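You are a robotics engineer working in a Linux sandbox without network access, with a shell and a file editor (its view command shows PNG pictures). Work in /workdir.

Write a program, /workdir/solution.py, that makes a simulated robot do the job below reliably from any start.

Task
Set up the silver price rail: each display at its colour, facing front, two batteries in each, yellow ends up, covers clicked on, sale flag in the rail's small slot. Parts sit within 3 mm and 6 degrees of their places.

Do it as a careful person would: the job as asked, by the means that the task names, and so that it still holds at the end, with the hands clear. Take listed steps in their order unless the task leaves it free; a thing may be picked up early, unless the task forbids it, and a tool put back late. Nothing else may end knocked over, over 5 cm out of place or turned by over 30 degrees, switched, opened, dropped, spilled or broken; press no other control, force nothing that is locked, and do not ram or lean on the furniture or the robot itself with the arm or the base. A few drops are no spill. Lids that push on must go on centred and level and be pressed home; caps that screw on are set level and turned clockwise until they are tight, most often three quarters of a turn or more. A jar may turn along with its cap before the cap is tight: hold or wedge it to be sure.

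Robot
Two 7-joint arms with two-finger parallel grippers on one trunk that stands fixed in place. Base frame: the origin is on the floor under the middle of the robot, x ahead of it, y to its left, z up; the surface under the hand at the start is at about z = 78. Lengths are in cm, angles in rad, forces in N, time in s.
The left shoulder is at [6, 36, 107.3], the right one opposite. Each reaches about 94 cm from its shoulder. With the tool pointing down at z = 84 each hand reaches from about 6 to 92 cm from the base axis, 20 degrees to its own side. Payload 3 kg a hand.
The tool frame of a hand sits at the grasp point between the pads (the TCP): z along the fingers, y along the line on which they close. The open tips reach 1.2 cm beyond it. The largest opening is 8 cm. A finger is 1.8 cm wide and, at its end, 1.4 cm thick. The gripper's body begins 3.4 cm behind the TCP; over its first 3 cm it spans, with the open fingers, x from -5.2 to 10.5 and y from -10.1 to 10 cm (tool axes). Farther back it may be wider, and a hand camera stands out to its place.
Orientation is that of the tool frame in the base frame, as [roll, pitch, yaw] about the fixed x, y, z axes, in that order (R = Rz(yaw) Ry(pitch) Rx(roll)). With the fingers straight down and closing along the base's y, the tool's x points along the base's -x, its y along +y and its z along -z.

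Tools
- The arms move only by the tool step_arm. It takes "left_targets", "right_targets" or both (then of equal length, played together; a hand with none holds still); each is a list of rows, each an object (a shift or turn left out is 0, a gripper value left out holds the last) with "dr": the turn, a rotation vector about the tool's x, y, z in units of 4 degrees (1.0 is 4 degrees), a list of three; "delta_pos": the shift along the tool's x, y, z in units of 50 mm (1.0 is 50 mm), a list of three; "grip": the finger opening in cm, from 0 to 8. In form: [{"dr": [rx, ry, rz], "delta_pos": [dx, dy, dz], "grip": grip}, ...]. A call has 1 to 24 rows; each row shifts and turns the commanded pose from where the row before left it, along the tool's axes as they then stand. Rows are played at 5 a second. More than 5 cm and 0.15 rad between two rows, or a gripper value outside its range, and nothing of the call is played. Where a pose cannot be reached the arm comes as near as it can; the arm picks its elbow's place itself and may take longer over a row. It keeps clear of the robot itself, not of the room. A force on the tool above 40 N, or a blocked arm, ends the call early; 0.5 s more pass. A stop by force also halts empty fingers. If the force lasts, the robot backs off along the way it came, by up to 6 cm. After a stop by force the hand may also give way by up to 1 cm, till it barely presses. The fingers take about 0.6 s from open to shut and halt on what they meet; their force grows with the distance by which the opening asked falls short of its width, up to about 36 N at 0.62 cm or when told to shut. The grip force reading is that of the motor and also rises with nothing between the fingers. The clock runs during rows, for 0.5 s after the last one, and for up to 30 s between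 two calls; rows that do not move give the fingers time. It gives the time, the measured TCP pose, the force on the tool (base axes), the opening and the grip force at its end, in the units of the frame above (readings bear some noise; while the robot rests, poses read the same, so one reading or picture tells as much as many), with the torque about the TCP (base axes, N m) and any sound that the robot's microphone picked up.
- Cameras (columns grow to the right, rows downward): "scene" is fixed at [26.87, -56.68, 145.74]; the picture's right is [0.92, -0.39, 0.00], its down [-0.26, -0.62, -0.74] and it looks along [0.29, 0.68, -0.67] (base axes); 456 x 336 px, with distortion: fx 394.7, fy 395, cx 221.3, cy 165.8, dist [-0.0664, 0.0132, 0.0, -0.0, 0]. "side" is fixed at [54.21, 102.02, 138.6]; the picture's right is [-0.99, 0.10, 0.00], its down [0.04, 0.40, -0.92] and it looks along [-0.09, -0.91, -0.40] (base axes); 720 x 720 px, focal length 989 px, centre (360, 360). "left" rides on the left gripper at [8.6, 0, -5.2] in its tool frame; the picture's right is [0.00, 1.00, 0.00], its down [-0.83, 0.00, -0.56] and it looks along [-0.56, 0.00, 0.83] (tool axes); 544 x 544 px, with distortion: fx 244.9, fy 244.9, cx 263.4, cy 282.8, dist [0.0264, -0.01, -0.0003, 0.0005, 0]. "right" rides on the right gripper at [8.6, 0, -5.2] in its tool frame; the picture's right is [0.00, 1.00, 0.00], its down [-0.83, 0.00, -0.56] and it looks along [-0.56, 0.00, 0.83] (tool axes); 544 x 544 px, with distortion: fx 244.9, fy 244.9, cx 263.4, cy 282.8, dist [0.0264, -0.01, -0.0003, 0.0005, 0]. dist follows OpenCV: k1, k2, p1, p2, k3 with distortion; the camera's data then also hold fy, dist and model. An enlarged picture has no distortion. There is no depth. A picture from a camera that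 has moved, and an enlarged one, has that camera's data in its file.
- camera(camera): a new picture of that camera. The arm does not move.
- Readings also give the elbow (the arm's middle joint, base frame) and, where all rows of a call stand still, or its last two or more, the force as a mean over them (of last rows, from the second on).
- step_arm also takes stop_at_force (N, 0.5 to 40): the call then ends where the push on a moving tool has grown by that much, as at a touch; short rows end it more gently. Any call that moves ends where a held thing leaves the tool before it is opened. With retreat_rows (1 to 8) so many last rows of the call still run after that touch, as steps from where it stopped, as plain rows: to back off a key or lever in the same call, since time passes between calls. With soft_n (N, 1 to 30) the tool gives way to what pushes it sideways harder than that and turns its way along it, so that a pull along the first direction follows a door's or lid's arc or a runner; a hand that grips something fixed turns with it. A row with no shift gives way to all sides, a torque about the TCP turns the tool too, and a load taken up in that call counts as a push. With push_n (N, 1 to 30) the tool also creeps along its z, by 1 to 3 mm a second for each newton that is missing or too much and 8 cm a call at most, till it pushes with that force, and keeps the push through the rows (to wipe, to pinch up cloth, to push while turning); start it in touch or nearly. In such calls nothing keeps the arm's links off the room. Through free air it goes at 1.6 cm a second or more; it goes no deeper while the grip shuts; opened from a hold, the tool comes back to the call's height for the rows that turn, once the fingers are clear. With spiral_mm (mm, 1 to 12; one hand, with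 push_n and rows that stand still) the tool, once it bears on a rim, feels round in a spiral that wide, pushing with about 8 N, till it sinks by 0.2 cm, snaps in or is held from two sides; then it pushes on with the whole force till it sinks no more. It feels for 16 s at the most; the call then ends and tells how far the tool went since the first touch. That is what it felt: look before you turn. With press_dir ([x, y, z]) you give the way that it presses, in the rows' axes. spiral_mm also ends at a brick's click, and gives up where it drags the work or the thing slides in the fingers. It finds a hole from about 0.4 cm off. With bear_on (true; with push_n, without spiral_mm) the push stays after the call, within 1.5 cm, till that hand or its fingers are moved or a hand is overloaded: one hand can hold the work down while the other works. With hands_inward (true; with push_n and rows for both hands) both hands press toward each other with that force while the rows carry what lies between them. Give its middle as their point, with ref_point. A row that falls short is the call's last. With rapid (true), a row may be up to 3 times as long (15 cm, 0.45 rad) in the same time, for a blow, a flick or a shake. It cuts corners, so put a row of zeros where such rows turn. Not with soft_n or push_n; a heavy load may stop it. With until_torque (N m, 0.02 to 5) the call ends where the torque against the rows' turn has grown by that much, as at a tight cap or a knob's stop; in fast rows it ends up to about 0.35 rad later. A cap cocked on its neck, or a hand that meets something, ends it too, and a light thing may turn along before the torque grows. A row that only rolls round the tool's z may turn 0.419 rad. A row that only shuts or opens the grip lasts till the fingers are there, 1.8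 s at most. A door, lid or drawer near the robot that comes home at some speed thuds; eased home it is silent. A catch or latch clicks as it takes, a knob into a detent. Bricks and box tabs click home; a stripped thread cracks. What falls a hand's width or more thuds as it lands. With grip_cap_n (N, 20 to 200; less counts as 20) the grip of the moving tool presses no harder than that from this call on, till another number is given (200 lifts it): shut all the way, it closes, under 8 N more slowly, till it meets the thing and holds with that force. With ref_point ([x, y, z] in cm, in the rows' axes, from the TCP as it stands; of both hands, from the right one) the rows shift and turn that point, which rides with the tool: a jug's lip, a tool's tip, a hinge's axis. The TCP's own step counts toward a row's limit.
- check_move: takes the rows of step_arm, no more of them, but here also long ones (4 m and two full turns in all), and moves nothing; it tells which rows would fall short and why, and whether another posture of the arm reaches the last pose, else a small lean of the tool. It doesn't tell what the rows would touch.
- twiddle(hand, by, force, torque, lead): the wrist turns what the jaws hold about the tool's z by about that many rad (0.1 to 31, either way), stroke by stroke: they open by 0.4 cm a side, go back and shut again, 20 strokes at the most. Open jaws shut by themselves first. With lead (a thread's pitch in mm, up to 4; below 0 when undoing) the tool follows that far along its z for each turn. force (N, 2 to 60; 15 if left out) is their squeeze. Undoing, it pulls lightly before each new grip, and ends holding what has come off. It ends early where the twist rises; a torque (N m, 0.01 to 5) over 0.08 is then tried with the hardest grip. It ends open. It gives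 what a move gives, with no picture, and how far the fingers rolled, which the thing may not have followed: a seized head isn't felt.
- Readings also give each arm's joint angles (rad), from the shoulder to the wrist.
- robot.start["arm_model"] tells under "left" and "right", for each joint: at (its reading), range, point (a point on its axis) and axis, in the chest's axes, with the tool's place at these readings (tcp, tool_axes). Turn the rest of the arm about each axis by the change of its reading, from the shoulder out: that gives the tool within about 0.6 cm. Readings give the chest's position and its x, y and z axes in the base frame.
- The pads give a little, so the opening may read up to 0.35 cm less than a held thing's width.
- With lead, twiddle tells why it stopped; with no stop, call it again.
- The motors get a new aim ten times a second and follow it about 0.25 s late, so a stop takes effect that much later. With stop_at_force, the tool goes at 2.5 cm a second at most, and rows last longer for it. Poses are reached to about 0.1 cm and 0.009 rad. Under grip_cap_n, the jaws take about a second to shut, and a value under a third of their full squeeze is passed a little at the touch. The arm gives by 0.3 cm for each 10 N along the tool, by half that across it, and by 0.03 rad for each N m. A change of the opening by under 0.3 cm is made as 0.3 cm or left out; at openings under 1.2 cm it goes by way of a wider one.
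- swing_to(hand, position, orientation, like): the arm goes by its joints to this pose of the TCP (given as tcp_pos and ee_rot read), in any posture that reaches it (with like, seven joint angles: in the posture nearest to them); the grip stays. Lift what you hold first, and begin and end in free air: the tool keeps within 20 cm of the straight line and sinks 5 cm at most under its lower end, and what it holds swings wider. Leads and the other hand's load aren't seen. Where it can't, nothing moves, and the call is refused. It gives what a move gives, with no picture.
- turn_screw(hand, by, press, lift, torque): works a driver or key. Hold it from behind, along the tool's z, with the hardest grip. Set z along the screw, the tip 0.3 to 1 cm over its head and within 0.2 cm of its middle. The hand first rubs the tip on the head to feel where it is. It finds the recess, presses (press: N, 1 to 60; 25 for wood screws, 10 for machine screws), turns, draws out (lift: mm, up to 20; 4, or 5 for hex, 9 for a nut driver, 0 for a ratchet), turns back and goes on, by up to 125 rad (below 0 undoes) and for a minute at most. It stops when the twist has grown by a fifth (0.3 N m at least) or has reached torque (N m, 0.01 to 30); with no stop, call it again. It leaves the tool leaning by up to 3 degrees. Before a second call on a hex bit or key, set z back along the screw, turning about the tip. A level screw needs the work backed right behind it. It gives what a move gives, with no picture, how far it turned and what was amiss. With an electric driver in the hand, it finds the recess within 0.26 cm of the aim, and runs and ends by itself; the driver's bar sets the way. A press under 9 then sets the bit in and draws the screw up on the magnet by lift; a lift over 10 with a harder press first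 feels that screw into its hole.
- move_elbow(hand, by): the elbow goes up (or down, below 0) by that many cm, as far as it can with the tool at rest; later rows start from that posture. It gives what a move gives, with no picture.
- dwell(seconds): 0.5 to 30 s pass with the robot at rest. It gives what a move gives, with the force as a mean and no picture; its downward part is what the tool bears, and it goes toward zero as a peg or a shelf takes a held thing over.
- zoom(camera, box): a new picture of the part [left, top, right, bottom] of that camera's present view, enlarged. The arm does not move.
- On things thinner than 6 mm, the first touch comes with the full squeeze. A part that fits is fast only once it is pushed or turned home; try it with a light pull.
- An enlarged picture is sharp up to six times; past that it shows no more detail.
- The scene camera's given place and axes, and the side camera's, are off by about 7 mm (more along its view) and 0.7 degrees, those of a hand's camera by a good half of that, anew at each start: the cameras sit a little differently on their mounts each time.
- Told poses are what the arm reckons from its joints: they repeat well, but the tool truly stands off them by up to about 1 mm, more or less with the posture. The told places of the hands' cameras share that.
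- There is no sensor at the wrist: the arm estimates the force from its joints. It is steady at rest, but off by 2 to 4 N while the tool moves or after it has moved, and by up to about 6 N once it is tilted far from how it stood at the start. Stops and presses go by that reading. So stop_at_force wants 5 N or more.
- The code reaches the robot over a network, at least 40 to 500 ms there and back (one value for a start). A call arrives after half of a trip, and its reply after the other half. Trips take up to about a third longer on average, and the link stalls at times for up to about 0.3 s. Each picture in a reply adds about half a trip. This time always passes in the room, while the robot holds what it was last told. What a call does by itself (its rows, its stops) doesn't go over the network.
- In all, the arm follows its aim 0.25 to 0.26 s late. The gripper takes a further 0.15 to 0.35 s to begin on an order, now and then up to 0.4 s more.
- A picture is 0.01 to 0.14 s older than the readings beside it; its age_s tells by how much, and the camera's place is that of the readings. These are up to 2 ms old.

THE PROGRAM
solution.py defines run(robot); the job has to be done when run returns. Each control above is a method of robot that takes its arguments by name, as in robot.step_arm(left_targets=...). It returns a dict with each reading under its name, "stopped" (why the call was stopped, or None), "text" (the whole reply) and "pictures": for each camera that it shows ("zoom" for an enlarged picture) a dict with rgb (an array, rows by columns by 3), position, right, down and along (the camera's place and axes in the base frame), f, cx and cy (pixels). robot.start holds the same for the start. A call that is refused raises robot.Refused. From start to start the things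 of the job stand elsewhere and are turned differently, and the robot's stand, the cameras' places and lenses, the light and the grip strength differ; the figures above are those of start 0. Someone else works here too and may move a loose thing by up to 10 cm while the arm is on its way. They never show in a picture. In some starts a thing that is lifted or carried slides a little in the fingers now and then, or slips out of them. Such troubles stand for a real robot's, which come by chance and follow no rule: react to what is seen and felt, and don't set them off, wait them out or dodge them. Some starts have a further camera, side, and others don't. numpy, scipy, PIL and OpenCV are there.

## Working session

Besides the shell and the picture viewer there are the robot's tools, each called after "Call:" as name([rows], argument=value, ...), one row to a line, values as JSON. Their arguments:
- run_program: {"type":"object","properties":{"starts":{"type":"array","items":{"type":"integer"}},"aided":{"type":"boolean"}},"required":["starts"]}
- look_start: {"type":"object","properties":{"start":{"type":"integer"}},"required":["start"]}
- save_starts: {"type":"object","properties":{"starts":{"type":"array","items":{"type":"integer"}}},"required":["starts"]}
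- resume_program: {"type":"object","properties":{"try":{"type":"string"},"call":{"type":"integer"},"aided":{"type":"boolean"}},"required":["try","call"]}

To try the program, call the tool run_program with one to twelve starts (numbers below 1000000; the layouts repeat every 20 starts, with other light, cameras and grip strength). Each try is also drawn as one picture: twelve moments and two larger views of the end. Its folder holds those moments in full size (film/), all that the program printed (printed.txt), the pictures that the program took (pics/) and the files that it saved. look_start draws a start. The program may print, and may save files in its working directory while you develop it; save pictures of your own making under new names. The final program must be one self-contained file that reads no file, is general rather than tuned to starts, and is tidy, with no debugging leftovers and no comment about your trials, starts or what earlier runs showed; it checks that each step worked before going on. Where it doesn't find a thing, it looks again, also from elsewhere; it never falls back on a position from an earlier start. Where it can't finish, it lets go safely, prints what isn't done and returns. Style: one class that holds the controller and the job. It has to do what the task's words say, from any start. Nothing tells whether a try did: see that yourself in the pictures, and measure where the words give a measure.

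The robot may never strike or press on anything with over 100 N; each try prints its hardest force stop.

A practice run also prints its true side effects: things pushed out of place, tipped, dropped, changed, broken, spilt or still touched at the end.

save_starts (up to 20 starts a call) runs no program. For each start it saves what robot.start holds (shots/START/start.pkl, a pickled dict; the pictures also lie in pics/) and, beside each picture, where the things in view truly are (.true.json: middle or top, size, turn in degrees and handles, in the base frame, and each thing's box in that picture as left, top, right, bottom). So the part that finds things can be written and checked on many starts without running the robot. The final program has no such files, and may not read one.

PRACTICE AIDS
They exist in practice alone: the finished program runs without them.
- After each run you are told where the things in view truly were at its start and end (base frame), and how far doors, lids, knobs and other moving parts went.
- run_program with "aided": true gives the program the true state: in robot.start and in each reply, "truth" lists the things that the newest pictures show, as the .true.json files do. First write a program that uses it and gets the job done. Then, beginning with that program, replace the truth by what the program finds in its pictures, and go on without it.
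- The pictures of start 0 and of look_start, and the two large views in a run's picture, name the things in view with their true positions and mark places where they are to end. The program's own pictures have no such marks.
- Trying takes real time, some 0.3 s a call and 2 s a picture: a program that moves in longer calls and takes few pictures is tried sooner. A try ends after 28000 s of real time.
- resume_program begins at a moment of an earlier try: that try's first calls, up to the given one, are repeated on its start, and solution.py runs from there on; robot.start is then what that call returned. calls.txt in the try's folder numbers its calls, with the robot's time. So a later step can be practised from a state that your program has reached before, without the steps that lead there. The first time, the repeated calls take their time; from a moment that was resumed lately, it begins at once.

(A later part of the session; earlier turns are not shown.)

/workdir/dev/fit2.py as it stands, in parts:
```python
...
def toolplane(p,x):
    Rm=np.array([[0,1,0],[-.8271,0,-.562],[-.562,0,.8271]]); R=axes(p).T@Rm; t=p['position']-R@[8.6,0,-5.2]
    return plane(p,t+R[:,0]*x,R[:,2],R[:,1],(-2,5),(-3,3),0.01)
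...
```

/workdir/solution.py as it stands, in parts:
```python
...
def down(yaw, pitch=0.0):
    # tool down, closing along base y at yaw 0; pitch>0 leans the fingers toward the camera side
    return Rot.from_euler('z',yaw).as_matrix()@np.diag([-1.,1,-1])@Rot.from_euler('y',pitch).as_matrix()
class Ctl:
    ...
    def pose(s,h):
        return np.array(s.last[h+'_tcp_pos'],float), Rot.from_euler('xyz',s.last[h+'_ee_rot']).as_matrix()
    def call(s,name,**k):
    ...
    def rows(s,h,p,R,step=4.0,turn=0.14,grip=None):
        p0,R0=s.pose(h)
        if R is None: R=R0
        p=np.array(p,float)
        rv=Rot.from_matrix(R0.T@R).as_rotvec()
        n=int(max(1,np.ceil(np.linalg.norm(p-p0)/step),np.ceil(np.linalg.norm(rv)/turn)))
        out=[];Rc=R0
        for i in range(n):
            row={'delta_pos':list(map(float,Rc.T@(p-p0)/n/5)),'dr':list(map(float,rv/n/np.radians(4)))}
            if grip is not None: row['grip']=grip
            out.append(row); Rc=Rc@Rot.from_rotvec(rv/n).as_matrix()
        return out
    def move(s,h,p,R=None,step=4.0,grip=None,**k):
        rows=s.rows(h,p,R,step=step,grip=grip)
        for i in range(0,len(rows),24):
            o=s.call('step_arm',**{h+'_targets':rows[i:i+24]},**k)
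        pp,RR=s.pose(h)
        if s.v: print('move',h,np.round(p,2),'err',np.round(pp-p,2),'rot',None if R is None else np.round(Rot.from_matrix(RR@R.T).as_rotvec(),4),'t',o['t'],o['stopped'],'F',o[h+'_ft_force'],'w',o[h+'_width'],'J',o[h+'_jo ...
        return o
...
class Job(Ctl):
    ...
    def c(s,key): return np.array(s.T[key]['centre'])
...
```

```bash
mkdir -p /workdir/dev/src && cd /workdir/dev/src && cat > a_head.py <<'E'
"""Set up the price rail: displays, batteries, covers and the sale flag.

Lengths are in cm, angles in rad, forces in N, hues in degrees. A pose is a 4 x 4 matrix in the
base frame. A thing's own frame sits at its middle: x toward its back, y along it, z up.

Things are found and measured by laying their shapes (edges and painted spots) over the pictures
of the hand cameras.
"""
from itertools import product
from types import SimpleNamespace

import cv2
import numpy as np
from numpy.linalg import inv, norm
from scipy.optimize import least_squares, linear_sum_assignment
from scipy.spatial.transform import Rotation

AXES = np.eye(3)
X, Y, Z = AXES
DOWN = np.diag([-1.0, 1.0, -1.0])
SIDES = {"left": 1, "right": -1}
SHOULDERS = {hand: np.array([6.0, 36.0 * side]) for hand, side in SIDES.items()}
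REACH = 80.0
TABLE_HEIGHT = 78.0
FINGERTIP = 1.2

POCKETS = (-7.5, 2.5, 12.5)
SLOT = -15.0
BORES = (-2.0, 2.0)
YELLOW, RED, BLUE = 46.0, 0.0, 205.0

EDGE, CONTOUR, OWN, VIVID, PLAIN, PALE, DARK = range(7)
SAMPLE = np.dtype([("point", "f4", 3), ("along", "f4", 3), ("faces", "f4", (2, 3)),
                   ("rounding", "f4"), ("look", "i4")])


def frame(position=(0, 0, 0), turn=(0, 0, 0)):
    """Pose from a position and a rotation vector; also for stacks of them."""
    rotation = Rotation.from_rotvec(turn).as_matrix()
    pose = np.zeros(rotation.shape[:-2] + (4, 4))
    pose[..., :3, :3], pose[..., :3, 3], pose[..., 3, 3] = rotation, position, 1
    return pose


def place(pose):
    return pose[..., :3, 3]


def apply(pose, points):
    return np.asarray(points) @ pose[:3, :3].T + place(pose)


def nudged(pose, step, axes=AXES):
    """The pose shifted by step[:3] and turned about its own origin by step[3:], along axes."""
    step = np.asarray(step, float)
    moved = frame(turn=step[..., 3:] @ axes.T) @ pose
    moved[..., :3, 3] = place(pose) + step[..., :3] @ axes.T
    return moved


def raised(pose, height):
    return frame(Z * height) @ pose


def offset(start, end, axes=AXES):
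    """The step that nudges one pose into another."""
    turn = Rotation.from_matrix(end[:3, :3] @ start[:3, :3].T).as_rotvec()
    return np.r_[(place(end) - place(start)) @ axes, turn @ axes]


def heading(pose):
    return np.arctan2(-pose[0, 1], pose[1, 1])


def levelled(pose):
    return frame(place(pose), Z * heading(pose))


def tool_pose(position, angles):
    """Pose of a tool whose yaw, pitch and roll are counted from pointing straight down."""
    pose = frame(position)
    pose[:3, :3] = Rotation.from_euler("ZYX", angles).as_matrix() @ DOWN
    return pose


def tool_angles(pose):
    return Rotation.from_matrix(pose[:3, :3] @ DOWN).as_euler("ZYX")


def unit(vectors):
    return vectors / np.maximum(norm(vectors, axis=-1, keepdims=True), 1e-9)


def ramp(value, low, high):
    return np.clip((value - low) / (high - low), 0, 1)


def corners(pose, size):
    return apply(pose, np.array(list(product((-0.5, 0.5), repeat=3))) * size)


def gap_between(box, other):
    """A lower bound on the distance of two boxes (pose, size); below 0 where they overlap."""
    axes = np.hstack([box[0][:3, :3], other[0][:3, :3]]).T
    extent = sum(abs(axes @ pose[:3, :3]) @ size / 2 for pose, size in (box, other))
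    return np.max(abs(axes @ (place(box[0]) - place(other[0]))) - extent)


def first_hit(eye, rays, boxes):
    """How many ray lengths lie between the eye and the nearest of the boxes."""
    nearest = np.full(len(rays), np.inf)
    for pose, size in boxes:
        start, way = apply(inv(pose), eye), rays @ pose[:3, :3] + 1e-9
        low, high = (-size / 2 - start) / way, (size / 2 - start) / way
        enter, leave = np.minimum(low, high).max(1), np.maximum(low, high).min(1)
        nearest = np.where((enter < leave) & (enter > 0), np.minimum(nearest, enter), nearest)
    return nearest


def samples(points, along, face, other_face, look, rounding=0.0):
    """Points of a shape with their direction, the faces that meet there and what they look like."""
    made = np.zeros(len(points), SAMPLE)
    made["point"], made["along"], made["look"], made["rounding"] = points, along, look, rounding
    made["faces"][:, 0], made["faces"][:, 1] = face, other_face
    return made


def spaced(length, step):
    count = max(1, round(length / step))
    return ((np.arange(count) + 0.5) / count - 0.5)[:, None] * length


def block(middle, size, rounding=0.0, step=0.4):
    """The twelve edges of a box."""
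    edges = []
    for axis, first, second in product(range(3), (-1, 1), (-1, 1)):
        face, other = first * AXES[axis - 1], second * AXES[axis - 2]
        centre = middle + (face + other) * (np.array(size) / 2 - rounding * (1 - 0.5 ** 0.5))
        points = centre + spaced(size[axis] - 2 * rounding, step) * AXES[axis]
        edges.append(samples(points, AXES[axis], face, other, EDGE, rounding))
    return np.concatenate(edges)


def outline(middle, size, face, step=0.4):
    """The border of a rectangle on a face."""
    first, second = np.flatnonzero(size)
    return np.concatenate([
        samples(middle + sign * AXES[across] * size[across] / 2 + spaced(size[along], step) * AXES[along],
                AXES[along], face, face, EDGE)
        for (along, across), sign in product(((first, second), (second, first)), (-1, 1))])


def painted(middle, size, face, look, step=0.9):
    """Spots all over a rectangle on a face."""
    grid = product(*(spaced(length, step)[:, 0] for length in size))
    return samples(np.add(middle, list(grid)), X, face, face, look)


def walls(middle, size, look, step=0.9):
    """Spots on the four upright faces of a box."""
    return np.concatenate([painted(middle + face * size / 2, size * (1 - abs(face)), face, look, step)
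                           for face in (X, -X, Y, -Y)])


def spokes(count, shift=0.0):
    angles = (np.arange(count) + shift) * 2 * np.pi / count
    return np.c_[np.cos(angles), np.sin(angles), np.zeros(count)]


def ring(middle, diameter, face=None, look=EDGE, wall=False, count=16):
    """A level circle that lies on a face, on the wall of a rod, or between the two."""
    out = spokes(count)
    face = out if face is None else face
    return samples(middle + out * diameter / 2, np.cross(Z, out), face, out if wall else face, look)


def rod(heights, diameter, count=16):
    """The lines of an upright rod; of these the two that bound it in a picture show."""
    return np.concatenate([samples(Z * height + spokes(count) * diameter / 2, Z, spokes(count, -0.5),
                                   spokes(count, 0.5), CONTOUR) for height in heights])


def shape(name, size, solids, parts, **handling):
    every = np.random.default_rng(0).permutation(np.concatenate(parts))
    return SimpleNamespace(name=name, size=np.array(size, float), edges=every[every["look"] <= CONTOUR],
                           spots=every[every["look"] > CONTOUR],
                           solids=[(frame(middle), np.array(extent, float)) for middle, extent in solids],
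                           **handling)


def board_shape():
    slab, rack = ((0, 0, -0.9), (20.5, 48.4, 1.4)), ((-4.75, -17, 0.7), (8.6, 12.4, 1.8))
    return shape("parts board", (20.5, 48.4, 3.2), [slab, rack], [
        block(*slab, step=1.0), block(*rack, step=0.7),
        painted((-2.5, 6.5, -0.2), (14, 34, 0), Z, OWN, 3), painted((5, -20.5, -0.2), (9, 6, 0), Z, OWN, 2),
        painted((-4.75, -17, 1.6), (8, 12, 0), Z, PALE, 2)])


def rail_shape():
    body = ((0, 0, 0), (5, 36, 3))
    parts = [block(*body, step=0.7), outline((0, SLOT, 1.5), (0.46, 2.07, 0), Z, 0.3),
             painted((1.8, 0, 1.5), (0.5, 36, 0), Z, PLAIN, 3), painted((-1.5, -15, 1.5), (1, 5, 0), Z, PLAIN)]
    for y in POCKETS:
        parts += [outline((0, y, 1.5), (2.28, 8.48, 0), Z, 0.6), outline((-1.85, y, 1.5), (0.9, 8, 0), Z, 0.5),
                  painted((-1.85, y, 1.5), (0.5, 7.6, 0), Z, VIVID, 0.7),
                  painted((-1.85, y + 4.9, 1.5), (0.5, 1, 0), Z, PLAIN, 0.4)]
    return shape("rail", body[1], [body], parts)


def display_shape():
    body, neck = ((0, 0, -0.3), (2.2, 8.4, 6.2)), ((0, 0, 3.1), (1.68, 7.86, 0.6))
    parts = [block(*body, rounding=0.1), block(*neck), outline((-1.1, 0, 0.38), (0, 7.26, 3.85), -X),
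             painted((-1.1, 0, 0.38), (0, 6.6, 3.2), -X, PLAIN), painted((-1.1, 0, -2), (0, 8, 0.5), -X, OWN),
             painted((1.1, 0, 0.2), (0, 8, 4.6), X, OWN), painted((0, 0, 3.4), (1.2, 7.4, 0), Z, DARK, 0.7),
             painted((0, 0, -3.4), (1.8, 8, 0), -Z, OWN)]
    for sign, bore in zip((-1, 1), BORES):
        parts += [ring((0, bore, 3.4), 1.12, Z, count=20),
                  painted((0, 4.2 * sign, 0.2), (1.8, 0, 4.6), Y * sign, OWN, 0.8),
                  painted((0.97 * sign, 0, 2.8), (0.1, 8, 0), Z, OWN)]
    return shape("display", (2.2, 8.4, 6.8), [body, neck], parts, opening=4.4, entry=1.4,
                 depths=(2.1, 1.5, 1.0, 0.8), shifts=(0,), turns=(0,))


def battery_shape():
    width, top, band = 1.05, 2.08, 0.58
    parts = [rod(np.arange(-2, 2, 0.25), width), ring(Z * (top - 0.03), width - 0.04, Z, wall=True, count=24),
             ring(Z * band, width, count=24), ring(Z * -2.22, width, -Z, wall=True, count=24),
             ring(Z * 2.22, 0.42, Z, count=8), ring(Z * top, 0.72, Z, OWN, count=8)]
    parts += [ring(Z * height, width, look=OWN, count=8) for height in (0.85, 1.3, 1.75)]
    parts += [ring(Z * height, width, look=DARK, count=8) for height in (0.25, -0.4, -1.5)]
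    return shape("battery", (width, width, 4.44), [((0, 0, -0.07), (0.8, 0.8, 4.3))], parts, opening=2.8,
                 entry=3.4, depths=(0.9,), shifts=(0,), turns=(0,))


def cover_shape():
    body = ((0, 0, 0), np.array((2.2, 8.4, 2.0)))
    return shape("cover", body[1], [body], [
        block(*body, rounding=0.15, step=0.3), outline(-Z, (1.76, 7.96, 0), -Z, 0.3),
        painted(Z, (2.2, 8.4, 0), Z, PALE, 0.7), walls(*body, PLAIN)],
        opening=4.0, entry=1.6, depths=(0.5, 0.25), shifts=(0, -1, 1, -2, 2), turns=(0, np.pi))


def flag_shape():
    stem, head = ((0, 0, -1.65), (0.38, 2.0, 7.5)), ((0, 0, 3.75), (0.4, 5.2, 3.3))
    parts = [block(*stem), block(*head), painted(Z * 5.4, (0.1, 5, 0), Z, OWN, 0.5)]
    for face in (X, -X):
        parts += [painted(face * 0.19 - Z, (0, 1.8, 6), face, OWN),
                  painted(face * 0.2 + Z * 2.45, (0, 5, 0.3), face, OWN, 0.6),
                  painted(face * 0.2 + Z * 5.05, (0, 5, 0.3), face, OWN, 0.6)]
    for face in (Y, -Y):
        parts += [painted(face - Z, (0.1, 0, 6), face, OWN), painted(face * 2.6 + Z * 3.75, (0.1, 0, 3), face, OWN)]
    return shape("sale flag", (0.4, 5.2, 10.8), [stem, head], parts, opening=3.0, entry=2.0,
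                 depths=(2.2, 1.5), shifts=(0,), turns=(0, np.pi))


BOARD, RAIL, DISPLAY = board_shape(), rail_shape(), display_shape()
BATTERY, COVER, FLAG = battery_shape(), cover_shape(), flag_shape()


def hand_boxes(tool, opening, body_reach):
    """The fingers and the gripper's body, which ends at body_reach on the camera's side."""
    boxes = [(((body_reach - 5.2) / 2, 0, -6.4), (body_reach + 5.2, 20.2, 6))]
    for sign in (-1, 1):
        boxes += [((0, sign * (opening / 2 + 0.72), 0.1), (1.8, 1.44, 2.2)),
                  ((0, sign * (opening / 2 + 1.6), -2.2), (2.2, 3.0, 2.4))]
    return [(tool @ frame(middle), np.array(size)) for middle, size in boxes]


E
cat > b_ctl.py <<'E'
class RailSetter:
    """Drives the arms and the cameras, and does the job with them."""

    def __init__(self, robot):
        self.robot = robot
        self.random = np.random.default_rng(0)
        self.things = []
        self.hand = None
        self.held = None
        self.reply = robot.start
        self.tools = {hand: self.reading(hand) for hand in SIDES}
        self.mounts = {hand: [] for hand in SIDES}
        self.camera_errors = {hand: np.eye(4) for hand in SIDES}
        self.whites = {}

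    # ---- arms

    @property
    def tool(self):
        return self.tools[self.hand]

    @property
    def opening(self):
        return self.reply[self.hand + "_width"]

    def reading(self, hand):
        turn = Rotation.from_euler("xyz", self.reply[hand + "_ee_rot"]).as_rotvec()
        return frame(self.reply[hand + "_tcp_pos"], turn)

    def set_tool(self, hand, pose):
        self.tools[hand] = pose
        if self.held and hand == self.hand:
            self.held.pose = pose @ self.held.in_tool

    def play(self, rows, **options):
        """Plays rows with the working hand; tells whether they ran to their end."""
        for first in range(0, len(rows), 24):
            self.reply = self.robot.step_arm(**{self.hand + "_targets": rows[first:first + 24]}, **options)
            self.set_tool(self.hand, self.reading(self.hand))
            if self.reply["stopped"]:
                return False
        return True

    def move(self, goal, stride=4.0, grip=None, **options):
        """Takes the tool straight to a pose."""
        start, angles = self.tool, tool_angles(self.tool)
        shift, turn = place(goal) - place(start), tool_angles(goal) - angles
        count = int(max(norm(shift) / stride, norm(turn) / 0.13)) + 1
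        path = [tool_pose(place(start) + shift * part, angles + turn * part) for part in np.linspace(0, 1, count + 1)]
        rows = []
        for before, after in zip(path, path[1:]):
            step = offset(before, after, before[:3, :3])
            rows.append({"delta_pos": (step[:3] / 5).tolist(), "dr": (np.degrees(step[3:]) / 4).tolist()})
        if grip is not None:
            rows[0]["grip"] = float(grip)
        return self.play(rows, **options)

    def feel(self, goal, force=7.0):
        """Moves slowly and stops at a touch."""
        return self.move(goal, stride=0.5, stop_at_force=force)

    def grip(self, opening):
        self.play([{"grip": float(opening)}])

    def clear_height(self):
        """The height of the tool at which it and its load pass over everything."""
        tops = [self.top(thing) for thing in self.things if thing is not self.held]
        hang = FINGERTIP
        if self.held:
            hang = max(hang, place(self.tool)[2] - corners(self.held.pose, self.held.shape.size)[:, 2].min())
        return max(tops + [TABLE_HEIGHT + 11]) + hang + 1.2

    def rise(self):
        climb = self.clear_height() - place(self.tool)[2]
        return climb < 0.3 or self.move(raised(self.tool, climb))

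    def travel(self, goal, grip=None):
        """Goes up, then across to a pose, or to above it where it lies low."""
        goal = raised(goal, max(0.0, self.clear_height() - place(goal)[2]))
        if not (self.rise() and self.move(goal, grip=grip)):
            return False
        return norm(place(goal) - place(self.tool)) < 0.8 or self.move(goal)

    def park(self, hand):
        self.hand = hand
        goal = tool_pose((36, 46 * SIDES[hand], 110), (0, 0, 0))
        if norm(place(goal) - place(self.tool)) > 3:
            self.move(raised(self.tool, max(0.0, 102 - place(self.tool)[2])))
            self.move(goal)

    def use(self, hand):
        """Makes a hand the working one, with the other out of its way."""
        if hand != self.hand:
            self.park("left" if hand == "right" else "right")
            self.hand = hand

    # ---- things

    def add(self, shape, pose, hue=None):
        thing = SimpleNamespace(shape=shape, pose=pose, hue=hue, host=None, in_tool=None)
        self.things.append(thing)
        return thing

    def set_pose(self, thing, pose):
        """Moves a thing along with what sits in it."""
        for other in self.things:
            if other.host is thing:
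                self.set_pose(other, pose @ inv(thing.pose) @ other.pose)
        thing.pose = pose
        if thing is self.held:
            thing.in_tool = inv(self.tool) @ pose

    @staticmethod
    def top(thing):
        return corners(thing.pose, thing.shape.size)[:, 2].max()

    @staticmethod
    def solids(thing, pose=None):
        return [((thing.pose if pose is None else pose) @ middle, size) for middle, size in thing.shape.solids]

    def obstacles(self, but):
        return [box for thing in self.things if thing is not but for box in self.solids(thing)]

    # ---- pictures

    def make_view(self, hand, picture):
        """A picture without distortion and colour cast, with its camera and its edges."""
        told = frame(picture["position"], Rotation.from_matrix(
            np.array([picture["right"], picture["down"], picture["along"]]).T).as_rotvec())
        lens = np.array([[picture["f"], 0, picture["cx"] - 0.5],
                         [0, picture.get("fy", picture["f"]), picture["cy"] - 0.5], [0, 0, 1]])
        image = np.asarray(picture["rgb"], np.float32)
        if picture.get("dist") is not None:
            maps = cv2.initUndistortRectifyMap(lens, np.array(picture["dist"], float), None, lens,
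                                               image.shape[1::-1], cv2.CV_32FC1)
            image = cv2.remap(image, *maps, cv2.INTER_CUBIC, borderMode=cv2.BORDER_REPLICATE)
        if hand not in self.whites:
            self.whites[hand], self.lens = self.white_of(image), lens
        image = cv2.GaussianBlur(np.maximum(image, 0) / self.whites[hand], (0, 0), 0.8)

        self.mounts[hand].append(offset(np.eye(4), inv(self.reading(hand)) @ told))
        self.set_tool(hand, told @ inv(self.mount(hand)))
        screens = hand_boxes(self.tools[hand], self.reply[hand + "_width"], body_reach=3.2)
        load = self.held if hand == self.hand else None
        gap, normal = self.edge_maps(image)
        return SimpleNamespace(hand=hand, told=told, lens=lens, image=image, gap=gap, normal=normal,
                               hsv=cv2.split(cv2.cvtColor(image, cv2.COLOR_RGB2HSV)), screens=screens,
                               load=load, load_boxes=self.solids(load) if load else [])

    @staticmethod
    def white_of(image):
        """The colour of the light grey things in a wide picture."""
        pixels = image[::4, ::4].reshape(-1, 3) + 1
        pixels = pixels[pixels.min(1) > 0.6 * pixels.max(1)]
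        light = pixels[pixels.sum(1) > np.percentile(pixels.sum(1), 60)]
        return np.median(light, axis=0)

    @staticmethod
    def edge_maps(image):
        """For each pixel, the distance to the nearest edge and that edge's normal."""
        contrast = cv2.GaussianBlur(np.log(image + 0.25), (0, 0), 0.6)
        slopes = np.stack([cv2.Sobel(contrast, cv2.CV_32F, 1, 0), cv2.Sobel(contrast, cv2.CV_32F, 0, 1)], -1) / 8
        strongest = (slopes ** 2).sum(-1).argmax(-1)
        slope = np.take_along_axis(slopes, strongest[..., None, None], 2)[:, :, 0]
        low = max(0.009, 2.5 * float(np.median(norm(slope, axis=-1))))
        scaled = (slope * 10000).astype(np.int16)
        edges = cv2.Canny(scaled[..., 0].copy(), scaled[..., 1].copy(), low * 10000, low * 18000, L2gradient=True)
        edges[0, 0] = 255
        gap, nearest = cv2.distanceTransformWithLabels(255 - edges, cv2.DIST_L2, 5, labelType=cv2.DIST_LABEL_PIXEL)
        return gap, unit(slope[edges > 0])[nearest - 1]

    def mount(self, hand):
        """The told camera in the tool's frame, as the mean of all readings."""
        return nudged(np.eye(4), np.mean(self.mounts[hand], axis=0))

    def camera(self, view):
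        return view.told @ self.camera_errors[view.hand]

    def look(self, *boxes):
        """A picture from the working hand, enlarged on the boxes (pose, size) where there are any."""
        if boxes:
            points = np.vstack([corners(pose, size + 1.6) for pose, size in boxes])
            pixels = np.clip(self.project(self.tool @ self.mount(self.hand), self.lens, points)[0], 0, 543)
            low, high = pixels.min(0), pixels.max(0)
            span = int(max(120, *(high - low)))
            if span < 450:
                left, top = np.clip((low + high - span) / 2, 0, 544 - span).astype(int).tolist()
                reply = self.robot.zoom(camera=self.hand, box=[left, top, left + span, top + span])
                return self.make_view(self.hand, reply["pictures"]["zoom"])
        return self.make_view(self.hand, self.robot.camera(camera=self.hand)["pictures"][self.hand])

    def look_from(self, target, yaw, pitch, distance):
        """A wide picture of a point from a given side."""
        tool = tool_pose((0, 0, 0), (yaw, pitch, 0))
        sight = apply(self.mount(self.hand), unit(np.array([0, -0.2, 1])) * distance)
        self.travel(frame(target - apply(tool, sight)) @ tool)
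        return self.look()

    @staticmethod
    def project(camera, lens, points):
        seen = apply(inv(camera), points) @ lens.T
        return seen[:, :2] / np.maximum(seen[:, 2:], 0.5), seen[:, 2]

E
cat > c_vis.py <<'E'
    # ---- laying shapes over pictures

    def screens(self, view, thing):
        """The boxes that may hide a thing in a view."""
        others = [other for other in self.things if other is not thing and other is not view.load]
        boxes = view.screens + [box for other in others for box in self.solids(other)]
        return boxes + (view.load_boxes if view.load is not thing else [])

    def scorer(self, thing, views):
        """A function that rates poses of a thing by how well they explain the views, from 0 to 1."""
        layers = []
        for view in views:
            camera, (rows, columns) = self.camera(view), view.gap.shape
            grid = np.stack(np.meshgrid(np.arange(2, columns + 2, 4), np.arange(2, rows + 2, 4), 1), -1)
            rays = grid.reshape(-1, 3) @ inv(view.lens).T @ camera[:3, :3].T
            free = first_hit(place(camera), rays, self.screens(view, thing)).reshape(grid.shape[:2]) + 0.5
            free[[0, -1]] = free[:, [0, -1]] = 0
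            hue, saturation, value = view.hsv
            vivid = ramp(saturation, 0.3, 0.5)
            own = vivid * np.exp(-(((hue - (thing.hue or 0) + 180) % 360 - 180) / 18) ** 2)
            looks = np.stack([own, vivid, 1 - vivid, (1 - vivid) * ramp(value, 0.45, 0.85), ramp(value, 0.8, 0.45)])
            layers.append((view, inv(camera), free, looks))

        def score(poses, blur, count=None):
            """Edges count up to about blur cm from where they should be; count limits the samples."""
            chunks = np.array_split(poses, len(poses) // 4000 + 1)
            return np.concatenate([np.mean([self.rate(thing.shape, chunk, blur, count, *layer) for layer in layers], 0)
                                   for chunk in chunks])
        return score

    @staticmethod
    def rate(shape, poses, blur, count, view, to_camera, free, looks):
        local = (to_camera @ poses)[:, :3].astype(np.float32)
        eyes = -np.einsum("mij,mi->mj", local[:, :, :3], local[:, :, 3])
        matrix = view.lens.astype(np.float32) @ local
        total = 0
        for group in (shape.edges[:count], shape.spots[:count]):
            first, second = (eyes @ faces.T > (group["point"] * faces).sum(1) for faces in group["faces"].swapaxes(0, 1))
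            facing = np.where(group["look"] == CONTOUR, first ^ second, first | second)
            x, y, depth = (matrix[:, :, :3] @ group["point"].T + matrix[:, :, 3:]).swapaxes(0, 1)
            x, y = x / np.maximum(depth, 0.5), y / np.maximum(depth, 0.5)
            column = np.clip(x + 0.5, 0, view.gap.shape[1] - 1).astype(int)
            row = np.clip(y + 0.5, 0, view.gap.shape[0] - 1).astype(int)
            seen = facing & (depth > 1) & (depth < free[row // 4, column // 4])
            if group["look"][0] > CONTOUR:
                fits = looks[group["look"] - OWN, row, column]
            else:
                dx, dy, dz = (matrix[:, :, :3] @ group["along"].T).swapaxes(0, 1)
                dx, dy = dx - x * dz, dy - y * dz
                normal = view.normal[row, column]
                across = (dx * normal[..., 0] + dy * normal[..., 1]) ** 2 / (dx ** 2 + dy ** 2 + 1e-6)
                width = (blur * float(view.lens[0, 0]) / np.maximum(depth, 1)) ** 2 + 2
                fits = np.exp(-view.gap[row, column] ** 2 / (2 * width) - 6 * across)
            weight = seen + 0.15 * (facing & ~seen)
            total += ((fits * seen + 0.3 * (weight - seen)).sum(1) + 0.3) / (weight.sum(1) + 1) / 2
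        return total

    def climb(self, score, pose, spread, axes=AXES):
        """The best rated pose within about spread of the given one."""
        spread, steps = np.array(spread), np.zeros((1, 6))
        for scale, count in ((1, 1500), (0.5, 500), (0.3, 400), (0.18, 300), (0.1, 300), (0.05, 200)):
            parents = steps[self.random.integers(len(steps), size=count)]
            steps = np.vstack([steps, parents + self.random.normal(size=(count, 6)) * spread * scale])
            rating = score(nudged(pose, steps, axes), blur=max(0.04, 0.4 * scale * spread[:3].max()), count=200)
            rating -= 0.002 * ((steps / spread) ** 2).sum(1)
            steps = steps[np.argsort(-rating)[:max(3, int(30 * scale))]]
        return nudged(pose, steps[0], axes)

    def match(self, thing, pose, view, window):
        """Pairs the edge points of a thing that are in sight with the edges found near them."""
        camera, edges = self.camera(view), thing.shape.edges
        eye = apply(inv(pose), place(camera))
        first, second = np.einsum("nfi,ni->fn", edges["faces"], eye - edges["point"]) > 0
        crest = unit(edges["faces"].sum(1))
        rim = unit(np.cross(edges["along"], edges["point"] - eye))
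        rim *= np.sign((rim * crest).sum(1))[:, None]
        points = edges["point"] + (edges["rounding"] * (first ^ second))[:, None] * (rim - crest)

        world = apply(pose, points)
        pixels, depth = self.project(camera, view.lens, world)
        boxes = [(middle, size - 0.05) for middle, size in self.screens(view, thing)]
        boxes += [(middle, size - 0.16) for middle, size in self.solids(thing, pose)]
        seen = np.where(edges["look"] == CONTOUR, first ^ second, first | second) & (depth > 2)
        seen &= ((pixels > 10) & (pixels < np.array(view.gap.shape[::-1]) - 10)).all(1)
        seen &= first_hit(place(camera), world - place(camera), boxes) > 1
        if not seen.any():
            return None
        points, pixels, scale = points[seen], pixels[seen], view.lens[0, 0] / depth[seen]
        along = unit(self.project(camera, view.lens, apply(pose, points + 0.01 * edges["along"][seen]))[0] - pixels)
        normal = along[:, ::-1] * (-1, 1)

        steps = np.arange(-16, 16.1, 0.5)
        line = pixels[:, None] + steps[:, None] * normal[:, None]
        profile = np.mean([cv2.remap(view.image, (line + shift * along[:, None]).astype(np.float32), None,
                                     cv2.INTER_LINEAR, borderMode=cv2.BORDER_REPLICATE) for shift in range(-2, 3)], 0)
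        slope = norm(profile[:, 2:] - profile[:, :-2], axis=-1)
        before, slope, after, steps = slope[:, :-2], slope[:, 1:-1], slope[:, 2:], steps[2:-2]
        contrast = slope / (norm(profile[:, 2:-2], axis=-1) + 0.4)
        near = np.exp(-0.5 * (steps / np.maximum(window * scale, 1.2)[:, None]) ** 2)
        merit = np.sqrt(np.minimum(contrast, 0.1)) * near * (slope >= before) * (slope > after) * (contrast > 0.008)
        best = np.arange(len(points)), merit.argmax(1)
        fine = 0.25 * (before - after)[best] / np.minimum((before + after - 2 * slope)[best], -1e-9)
        found = (merit[best] > 0) & (near[best] > 0.1)
        weight = ramp(contrast[best], 0, 0.03) / np.hypot(0.5, 0.025 * scale)
        return SimpleNamespace(thing=thing, view=view, points=points[found], normal=(normal * weight[:, None])[found],
                               pixels=(pixels + (steps[best[1]] + fine)[:, None] * normal)[found])

    def solve(self, matches, beliefs, hands=()):
        """Fits poses, and the camera errors of the given hands, to matched edges.

        A belief is a thing, the pose expected of it, how far off that may be, and along which axes.
        """
        def state(steps):
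            poses = {id(thing): nudged(thing.pose, step, axes) for (thing, _, _, axes), step in zip(beliefs, steps)}
            moved = {hand: nudged(self.camera_errors[hand], step) for hand, step in zip(hands, steps[len(beliefs):])}
            return poses, {**self.camera_errors, **moved}

        def misfit(steps):
            poses, errors = state(steps.reshape(-1, 6))
            parts = [2 * offset(expected, poses[id(thing)], axes) / spread for thing, expected, spread, axes in beliefs]
            parts += [2 * offset(np.eye(4), errors[hand]) / np.repeat((0.5, 0.01), 3) for hand in hands]
            for pair in filter(None, matches):
                pixels, _ = self.project(pair.view.told @ errors[pair.view.hand], pair.view.lens,
                                         apply(poses[id(pair.thing)], pair.points))
                miss = ((pixels - pair.pixels) * pair.normal).sum(1)
                parts.append(np.sign(miss) * np.sqrt(np.log1p(miss ** 2)))
            return np.concatenate(parts)

        size = len(beliefs) + len(hands)
        result = least_squares(misfit, np.zeros(6 * size), x_scale=np.tile(np.repeat((1, 0.1), 3), size), max_nfev=15)
        poses, self.camera_errors = state(result.x.reshape(-1, 6))
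        for thing, *_ in beliefs:
            self.set_pose(thing, poses[id(thing)])

    def refine(self, beliefs, views, hands=()):
        for window in (0.12, 0.07, 0.04):
            self.solve([self.match(thing, thing.pose, view, window) for thing, *_ in beliefs for view in views],
                       beliefs, hands)

    def locate(self, thing, views, spread, axes=AXES):
        """Measures a thing that is within about spread of its last pose; tells whether it is there."""
        score, expected = self.scorer(thing, views), thing.pose
        self.set_pose(thing, self.climb(score, expected, spread, axes))
        self.refine([(thing, expected, np.array(spread), axes)], views)
        thing.rating = score(thing.pose[None], blur=0.06)[0]
        if thing.rating < 0.55:
            self.set_pose(thing, expected)
        return thing.rating >= 0.55

    def discover(self, shape, hue, views, middle, extent, wanted=1):
        """Searches a region for upright things of one kind, adds them and returns them."""
        probe = SimpleNamespace(shape=shape, hue=hue)
        score = self.scorer(probe, views)
        count = 150000
        poses = frame(middle + self.random.uniform(-1, 1, (count, 3)) * extent + Z * shape.size[2] / 2,
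                      self.random.uniform(-np.pi, np.pi, (count, 1)) * Z)
        poses = poses[np.argsort(-self.scorer(probe, views[:2])(poses, blur=0.7, count=20))[:6000]]
        poses = poses[np.argsort(-score(poses, blur=0.5, count=100))[:600]]
        turn = min(0.3, 1.0 / shape.size[1])
        tops = []
        while len(poses) and len(tops) < 2 * wanted + 4:
            tops.append(self.climb(score, poses[0], (0.7, 0.7, 0.5, 0.002, 0.002, turn)))
            alike = (norm(place(poses) - place(poses[0]), axis=1) < 2.5)
            poses = poses[~alike]
        found = []
        for pose in sorted(tops, key=lambda pose: -score(pose[None], blur=0.1)[0]):
            if len(found) < wanted and all(norm((place(pose) - place(other.pose))[:2]) > 1.5 for other in found):
                thing = self.add(shape, pose, hue)
                if self.locate(thing, views, (0.15, 0.15, 0.15, 0.02, 0.02, turn / 5)):
                    found.append(thing)
                else:
                    self.things.pop()
        return found

E
cat > ../col1.py <<'E'

import pickle
def run(robot):
    s=RailSetter(robot); log=[]
    mv=s.make_view
    def make_view(hand,picture):
        log.append((hand,picture,s.reply)); return mv(hand,picture)
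    s.make_view=make_view
    for h in SIDES: s.make_view(h,robot.start['pictures'][h])
    b=[t['centre'] for t in robot.start['truth'] if t['name']=='battery']
    r=np.array([max(c[0] for c in b)+9.5,max(c[1] for c in b)+17,80.9])
    for h,side in SIDES.items():
        s.use(h); target=r+(-6,side*5-4,0)
        for yaw,pitch,d in ((0.5*side,-0.15,30),(0,0.45,30),(0,-0.3,30),(-1.57*side,0,28)):
            s.look_from(target,yaw,pitch,d)
            print(h,np.round(place(s.tool),1),np.round(tool_angles(s.tool),2),s.reply['stopped'],[l for l in s.reply['text'].split('\n') if 'short' in l or 'reach' in l])
    s.grip(8); log.append((None,None,s.reply))
    pickle.dump((r,log),open('log.pkl','wb'))
E
cd /workdir && cat dev/src/a_head.py dev/src/b_ctl.py dev/src/c_vis.py dev/col1.py > solution.py && python3 -c "
import solution as s
for k in (s.BOARD,s.RAIL,s.DISPLAY,s.BATTERY,s.COVER,s.FLAG): print(k.name,len(k.edges),len(k.spots))
import numpy as np
print(s.tool_pose((0,0,0),(0,0.3,0)))"
```

```text
parts board 408 91
rail 482 57
display 356 164
battery 336 56
cover 222 80
sale flag 188 90
[[-0.95533649  0.         -0.29552021  0.        ]
 [ 0.          1.          0.          0.        ]
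 [ 0.29552021  0.         -0.95533649  0.        ]
 [ 0.          0.          0.          1.        ]]
```

Call:
run_program(starts=[21,27,33,34,46], aided=true)

```text
start 21: the program ran to its end; ended at 34 s after 21 calls; force stops 0; side effects: none; picture: runs/017_start21/film.png
truly, at the start (base frame, cm): price display middle [53.5, 19.1, 82.0], turned -90.0 degrees; battery middle [53.0, -1.0, 81.9], turned -90.0 degrees; battery middle [53.0, -5.5, 81.9], turned -90.0 degrees; price display middle [53.5, 7.7, 82.0], turned -90.0 degrees; battery middle [53.0, -10.0, 81.9], turned -90.0 degrees; battery middle [48.0, -1.0, 81.9], turned -90.0 degrees; price display middle [53.5, 30.5, 82.0], turned -90.0 degrees; battery middle [48.0, -5.5, 81.9], turned -90.0 degrees; battery middle [48.0, -10.0, 81.9], turned -90.0 degrees; sale flag middle [61.8, -8.5, 83.6], turned -90.0 degrees; battery cover middle [47.5, 19.1, 80.4], turned -90.0 degrees; battery cover middle [47.5, 7.7, 80.4], turned -90.0 degrees; battery cover middle [46.0, 33.1, 80.4], turned 112.0 degrees; parts board middle [55.3, 11.5, 79.6], turned -90.0 degrees; price rail middle [62.5, 16.0, 80.9], turned -90.0 degrees; crumpled paper middle [73.1, 9.4, 79.6]
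truly, at the end (base frame, cm): price display middle [53.5, 19.1, 82.0], turned -90.0 degrees; battery middle [53.0, -1.0, 81.9], turned -90.0 degrees; battery middle [53.0, -5.5, 81.9], turned -90.0 degrees; price display middle [53.5, 7.7, 82.0], turned -90.0 degrees; battery middle [53.0, -10.0, 81.9], turned -90.0 degrees; battery middle [48.0, -1.0, 81.9], turned -90.0 degrees; price display middle [53.5, 30.5, 82.0], turned -90.0 degrees; battery middle [48.0, -5.5, 81.9], turned -90.0 degrees; battery middle [48.0, -10.0, 81.9], turned -90.0 degrees; sale flag middle [61.8, -8.5, 83.6], turned -90.0 degrees; battery cover middle [47.5, 19.1, 80.4], turned -90.0 degrees; battery cover middle [47.5, 7.7, 80.4], turned -90.0 degrees; battery cover middle [46.0, 33.1, 80.4], turned 112.0 degrees; parts board middle [55.3, 11.5, 79.6], turned -90.0 degrees; price rail middle [62.5, 16.0, 80.9], turned -90.0 degrees; crumpled paper middle [73.1, 9.4, 79.6]
left [ 50.8  13.8 102.7] [ 0.5  -0.15  0.  ] None []
left [ 63.6  17.1 102.6] [-0.    0.45 -0.  ] None []
left [ 46.9  16.9 101.5] [ 0.  -0.3  0. ] None []
left [ 56.5  19.3 101.7] [-1.57 -0.   -0.  ] None []
right [ 50.6   9.9 102.6] [-0.49 -0.15 -0.  ] None []
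right [ 63.    7.2 102.3] [-0.03  0.42  0.  ] None ['right hand out of reach, approached as far as the arm can: row 6 (row 6: the arm is stretched; short by 0.7 cm and 0.035 rad)']
right [ 47.    6.9 101.6] [ 0.01 -0.3  -0.  ] None []
right [ 56.4   5.  101.5] [ 1.57 -0.    0.01] None []

start 27: the program ran to its end; ended at 33 s after 23 calls; force stops 0; side effects: none; picture: runs/017_start27/film.png
truly, at the start (base frame, cm): price display middle [63.5, 4.1, 82.0], turned -90.0 degrees; battery middle [63.0, -16.0, 81.9], turned -90.0 degrees; battery middle [63.0, -20.5, 81.9], turned -90.0 degrees; price display middle [63.5, -7.3, 82.0], turned -90.0 degrees; battery middle [63.0, -25.0, 81.9], turned -90.0 degrees; battery middle [58.0, -16.0, 81.9], turned -90.0 degrees; price display middle [63.5, 15.5, 82.0], turned -90.0 degrees; battery middle [58.0, -20.5, 81.9], turned -90.0 degrees; battery middle [58.0, -25.0, 81.9], turned -90.0 degrees; sale flag middle [71.8, -23.5, 83.6], turned -90.0 degrees; battery cover middle [57.5, 4.1, 80.4], turned -90.0 degrees; battery cover middle [58.0, -10.0, 80.4], turned 84.0 degrees; battery cover middle [57.5, 15.5, 80.4], turned -90.0 degrees; parts board middle [65.3, -3.5, 79.6], turned -90.0 degrees; price rail middle [72.5, 1.0, 80.9], turned -90.0 degrees; sample cup middle [89.0, 15.5, 80.9], turned -90.0 degrees
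truly, at the end (base frame, cm): price display middle [63.5, 4.1, 82.0], turned -90.0 degrees; battery middle [63.0, -16.0, 81.9], turned -90.0 degrees; battery middle [63.0, -20.5, 81.9], turned -90.0 degrees; price display middle [63.5, -7.3, 82.0], turned -90.0 degrees; battery middle [63.0, -25.0, 81.9], turned -90.0 degrees; battery middle [58.0, -16.0, 81.9], turned -90.0 degrees; price display middle [63.5, 15.5, 82.0], turned -90.0 degrees; battery middle [58.0, -20.5, 81.9], turned -90.0 degrees; battery middle [58.0, -25.0, 81.9], turned -90.0 degrees; sale flag middle [71.8, -23.5, 83.6], turned -90.0 degrees; battery cover middle [57.5, 4.1, 80.4], turned -90.0 degrees; battery cover middle [58.0, -10.0, 80.4], turned 84.0 degrees; battery cover middle [57.5, 15.5, 80.4], turned -90.0 degrees; parts board middle [65.3, -3.5, 79.6], turned -90.0 degrees; price rail middle [72.5, 1.0, 80.9], turned -90.0 degrees; crumpled paper middle [83.1, -5.5, 79.6]
left [ 60.9  -1.1 102.7] [ 0.5  -0.15  0.  ] None []
left [ 70.5   1.4 102.5] [0.12 0.31 0.  ] None ['left hand out of reach, approached as far as the arm can: row 1 (row 1: the arm is stretched; short by 1.6 cm and 0.087 rad)']
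left [ 56.8   2.  101.5] [ 0.01 -0.3  -0.01] None []
left [ 66.6   4.2 101.6] [-1.57  0.   -0.  ] None []
right [ 60.7  -5.  102.5] [-0.5  -0.15 -0.01] None []
right [ 71.7  -7.8 102.6] [-0.07  0.36 -0.  ] None ['right hand out of reach, approached as far as the arm can: row 1 (row 1: the arm is stretched; short by 1.9 cm and 0.105 rad)']
right [ 56.9  -8.1 101.5] [-0.  -0.3  0. ] None []
right [ 66.7 -10.3 101.5] [1.57 0.   0.  ] None []

start 33: the program ran to its end; ended at 37 s after 21 calls; force stops 0; side effects: none; picture: runs/017_start33/film.png
truly, at the start (base frame, cm): price display middle [43.5, 14.1, 82.0], turned -90.0 degrees; battery middle [43.0, -6.0, 81.9], turned -90.0 degrees; battery middle [43.0, -10.5, 81.9], turned -90.0 degrees; price display middle [43.5, 2.7, 82.0], turned -90.0 degrees; battery middle [43.0, -15.0, 81.9], turned -90.0 degrees; battery middle [38.0, -6.0, 81.9], turned -90.0 degrees; price display middle [43.5, 25.5, 82.0], turned -90.0 degrees; battery middle [38.0, -10.5, 81.9], turned -90.0 degrees; battery middle [38.0, -15.0, 81.9], turned -90.0 degrees; sale flag middle [51.8, -13.5, 83.6], turned -90.0 degrees; battery cover middle [37.5, 14.1, 80.4], turned -90.0 degrees; battery cover middle [37.5, 2.7, 80.4], turned -90.0 degrees; battery cover middle [36.1, 27.3, 80.4], turned -176.0 degrees; parts board middle [45.3, 6.5, 79.6], turned -90.0 degrees; price rail middle [52.5, 11.0, 80.9], turned -90.0 degrees; spray bottle trigger middle [79.8, 12.1, 100.5], turned to -0.0 degrees (shut 0.0, open 20.0)
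truly, at the end (base frame, cm): price display middle [43.5, 14.1, 82.0], turned -90.0 degrees; battery middle [43.0, -6.0, 81.9], turned -90.0 degrees; battery middle [43.0, -10.5, 81.9], turned -90.0 degrees; price display middle [43.5, 2.7, 82.0], turned -90.0 degrees; battery middle [43.0, -15.0, 81.9], turned -90.0 degrees; battery middle [38.0, -6.0, 81.9], turned -90.0 degrees; price display middle [43.5, 25.5, 82.0], turned -90.0 degrees; battery middle [38.0, -10.5, 81.9], turned -90.0 degrees; battery middle [38.0, -15.0, 81.9], turned -90.0 degrees; sale flag middle [51.8, -13.5, 83.6], turned -90.0 degrees; battery cover middle [37.5, 14.1, 80.4], turned -90.0 degrees; battery cover middle [37.5, 2.7, 80.4], turned -90.0 degrees; battery cover middle [36.1, 27.3, 80.4], turned -176.0 degrees; parts board middle [45.3, 6.5, 79.6], turned -90.0 degrees; price rail middle [52.5, 11.0, 80.9], turned -90.0 degrees; crumpled paper middle [63.1, 4.5, 79.6]
truly, parts that move: spray bottle trigger turns from 0 (shut) to 20 (open) degrees: -0 at the start, -0 to -0 on the way, -0 at the end
left [ 40.8   9.  102.6] [ 0.5  -0.15  0.  ] None []
left [ 53.6  12.1 102.5] [-0.    0.45  0.  ] None []
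left [ 37.   12.1 101.5] [-0.  -0.3  0. ] None []
left [ 46.6  14.3 101.6] [-1.57 -0.01  0.  ] None []
right [ 41.    5.3 102.5] [-0.5  -0.15 -0.  ] None []
right [ 53.6   1.9 102.5] [ 0.    0.45 -0.  ] None []
right [ 36.8   2.2 101.5] [ 0.  -0.3  0. ] None []
right [ 46.3  -0.4 101.5] [ 1.56 -0.   -0.  ] None []

start 34: the program ran to its end; ended at 34 s after 23 calls; force stops 0; side effects: none; picture: runs/017_start34/film.png
truly, at the start (base frame, cm): price display middle [63.5, 9.1, 82.0], turned -90.0 degrees; battery middle [63.0, -11.0, 81.9], turned -90.0 degrees; battery middle [63.0, -15.5, 81.9], turned -90.0 degrees; price display middle [63.5, -2.3, 82.0], turned -90.0 degrees; battery middle [63.0, -20.0, 81.9], turned -90.0 degrees; battery middle [58.0, -11.0, 81.9], turned -90.0 degrees; price display middle [63.5, 20.5, 82.0], turned -90.0 degrees; battery middle [58.0, -15.5, 81.9], turned -90.0 degrees; battery middle [58.0, -20.0, 81.9], turned -90.0 degrees; sale flag middle [71.8, -18.5, 83.6], turned -90.0 degrees; battery cover middle [55.6, 7.8, 80.4], turned -55.0 degrees; battery cover middle [57.5, -2.3, 80.4], turned -90.0 degrees; battery cover middle [57.5, 20.5, 80.4], turned -90.0 degrees; parts board middle [65.3, 1.5, 79.6], turned -90.0 degrees; price rail middle [72.5, 6.0, 80.9], turned -90.0 degrees
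truly, at the end (base frame, cm): price display middle [63.5, 9.1, 82.0], turned -90.0 degrees; battery middle [63.0, -11.0, 81.9], turned -90.0 degrees; battery middle [63.0, -15.5, 81.9], turned -90.0 degrees; price display middle [63.5, -2.3, 82.0], turned -90.0 degrees; battery middle [63.0, -20.0, 81.9], turned -90.0 degrees; battery middle [58.0, -11.0, 81.9], turned -90.0 degrees; price display middle [63.5, 20.5, 82.0], turned -90.0 degrees; battery middle [58.0, -15.5, 81.9], turned -90.0 degrees; battery middle [58.0, -20.0, 81.9], turned -90.0 degrees; sale flag middle [71.8, -18.5, 83.6], turned -90.0 degrees; battery cover middle [55.6, 7.8, 80.4], turned -55.0 degrees; battery cover middle [57.5, -2.3, 80.4], turned -90.0 degrees; battery cover middle [57.5, 20.5, 80.4], turned -90.0 degrees; parts board middle [65.3, 1.5, 79.6], turned -90.0 degrees; price rail middle [72.5, 6.0, 80.9], turned -90.0 degrees; crumpled paper middle [83.1, -0.5, 79.6]
left [ 61.    3.9 102.6] [ 0.5  -0.15  0.  ] None []
left [ 71.5   6.6 102.5] [ 0.08  0.36 -0.01] None ['left hand out of reach, approached as far as the arm can: row 1 (row 1: the arm is stretched; short by 1.0 cm and 0.052 rad)']
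left [ 56.9   6.9 101.4] [ 0.   -0.31  0.  ] None []
left [ 66.5   9.3 101.5] [-1.57  0.   -0.01] None []
right [ 61.   -0.  102.4] [-0.5  -0.15 -0.01] None []
right [ 70.8  -2.7 102.4] [-0.11  0.32  0.  ] None ['right hand out of reach, approached as far as the arm can: row 1 (row 1: the arm is stretched; short by 1.4 cm and 0.087 rad)']
right [ 57.1  -3.1 101.6] [ 0.01 -0.29 -0.  ] None []
right [ 66.5  -5.2 101.5] [ 1.57 -0.   -0.  ] None []

start 46: the program ran to its end; ended at 32 s after 21 calls; force stops 0; side effects: none; picture: runs/017_start46/film.png
truly, at the start (base frame, cm): price display middle [48.5, 19.1, 82.0], turned -90.0 degrees; battery middle [48.0, -1.0, 81.9], turned -90.0 degrees; battery middle [48.0, -5.5, 81.9], turned -90.0 degrees; price display middle [48.5, 7.7, 82.0], turned -90.0 degrees; battery middle [48.0, -10.0, 81.9], turned -90.0 degrees; battery middle [43.0, -1.0, 81.9], turned -90.0 degrees; price display middle [48.5, 30.5, 82.0], turned -90.0 degrees; battery middle [43.0, -5.5, 81.9], turned -90.0 degrees; battery middle [43.0, -10.0, 81.9], turned -90.0 degrees; sale flag middle [56.8, -8.5, 83.6], turned -90.0 degrees; battery cover middle [40.9, 21.1, 80.4], turned -26.0 degrees; battery cover middle [43.1, 6.1, 80.4], turned -108.0 degrees; battery cover middle [42.5, 30.5, 80.4], turned -90.0 degrees; parts board middle [50.3, 11.5, 79.6], turned -90.0 degrees; price rail middle [57.5, 16.0, 80.9], turned -90.0 degrees; sample cup middle [74.0, 30.5, 80.9], turned -90.0 degrees
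truly, at the end (base frame, cm): price display middle [48.5, 19.1, 82.0], turned -90.0 degrees; battery middle [48.0, -1.0, 81.9], turned -90.0 degrees; battery middle [48.0, -5.5, 81.9], turned -90.0 degrees; price display middle [48.5, 7.7, 82.0], turned -90.0 degrees; battery middle [48.0, -10.0, 81.9], turned -90.0 degrees; battery middle [43.0, -1.0, 81.9], turned -90.0 degrees; price display middle [48.5, 30.5, 82.0], turned -90.0 degrees; battery middle [43.0, -5.5, 81.9], turned -90.0 degrees; battery middle [43.0, -10.0, 81.9], turned -90.0 degrees; sale flag middle [56.8, -8.5, 83.6], turned -90.0 degrees; battery cover middle [40.9, 21.1, 80.4], turned -26.0 degrees; battery cover middle [43.1, 6.1, 80.4], turned -108.0 degrees; battery cover middle [42.5, 30.5, 80.4], turned -90.0 degrees; parts board middle [50.3, 11.5, 79.6], turned -90.0 degrees; price rail middle [57.5, 16.0, 80.9], turned -90.0 degrees; crumpled paper middle [68.1, 9.5, 79.6]
left [ 45.9  13.9 102.7] [ 0.51 -0.15 -0.  ] None []
left [ 58.6  17.  102.4] [-0.01  0.45 -0.  ] None []
left [ 42.   17.  101.5] [ 0.  -0.3  0. ] None []
left [ 51.5  19.2 101.5] [-1.57  0.   -0.  ] None []
right [ 46.1   9.8 102.7] [-0.5  -0.15 -0.  ] None []
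right [ 58.5   7.2 102.3] [0.01 0.45 0.01] None []
right [ 41.9   7.2 101.6] [ 0.  -0.3  0. ] None []
right [ 51.4   4.8 101.5] [ 1.57 -0.    0.  ] None []
```

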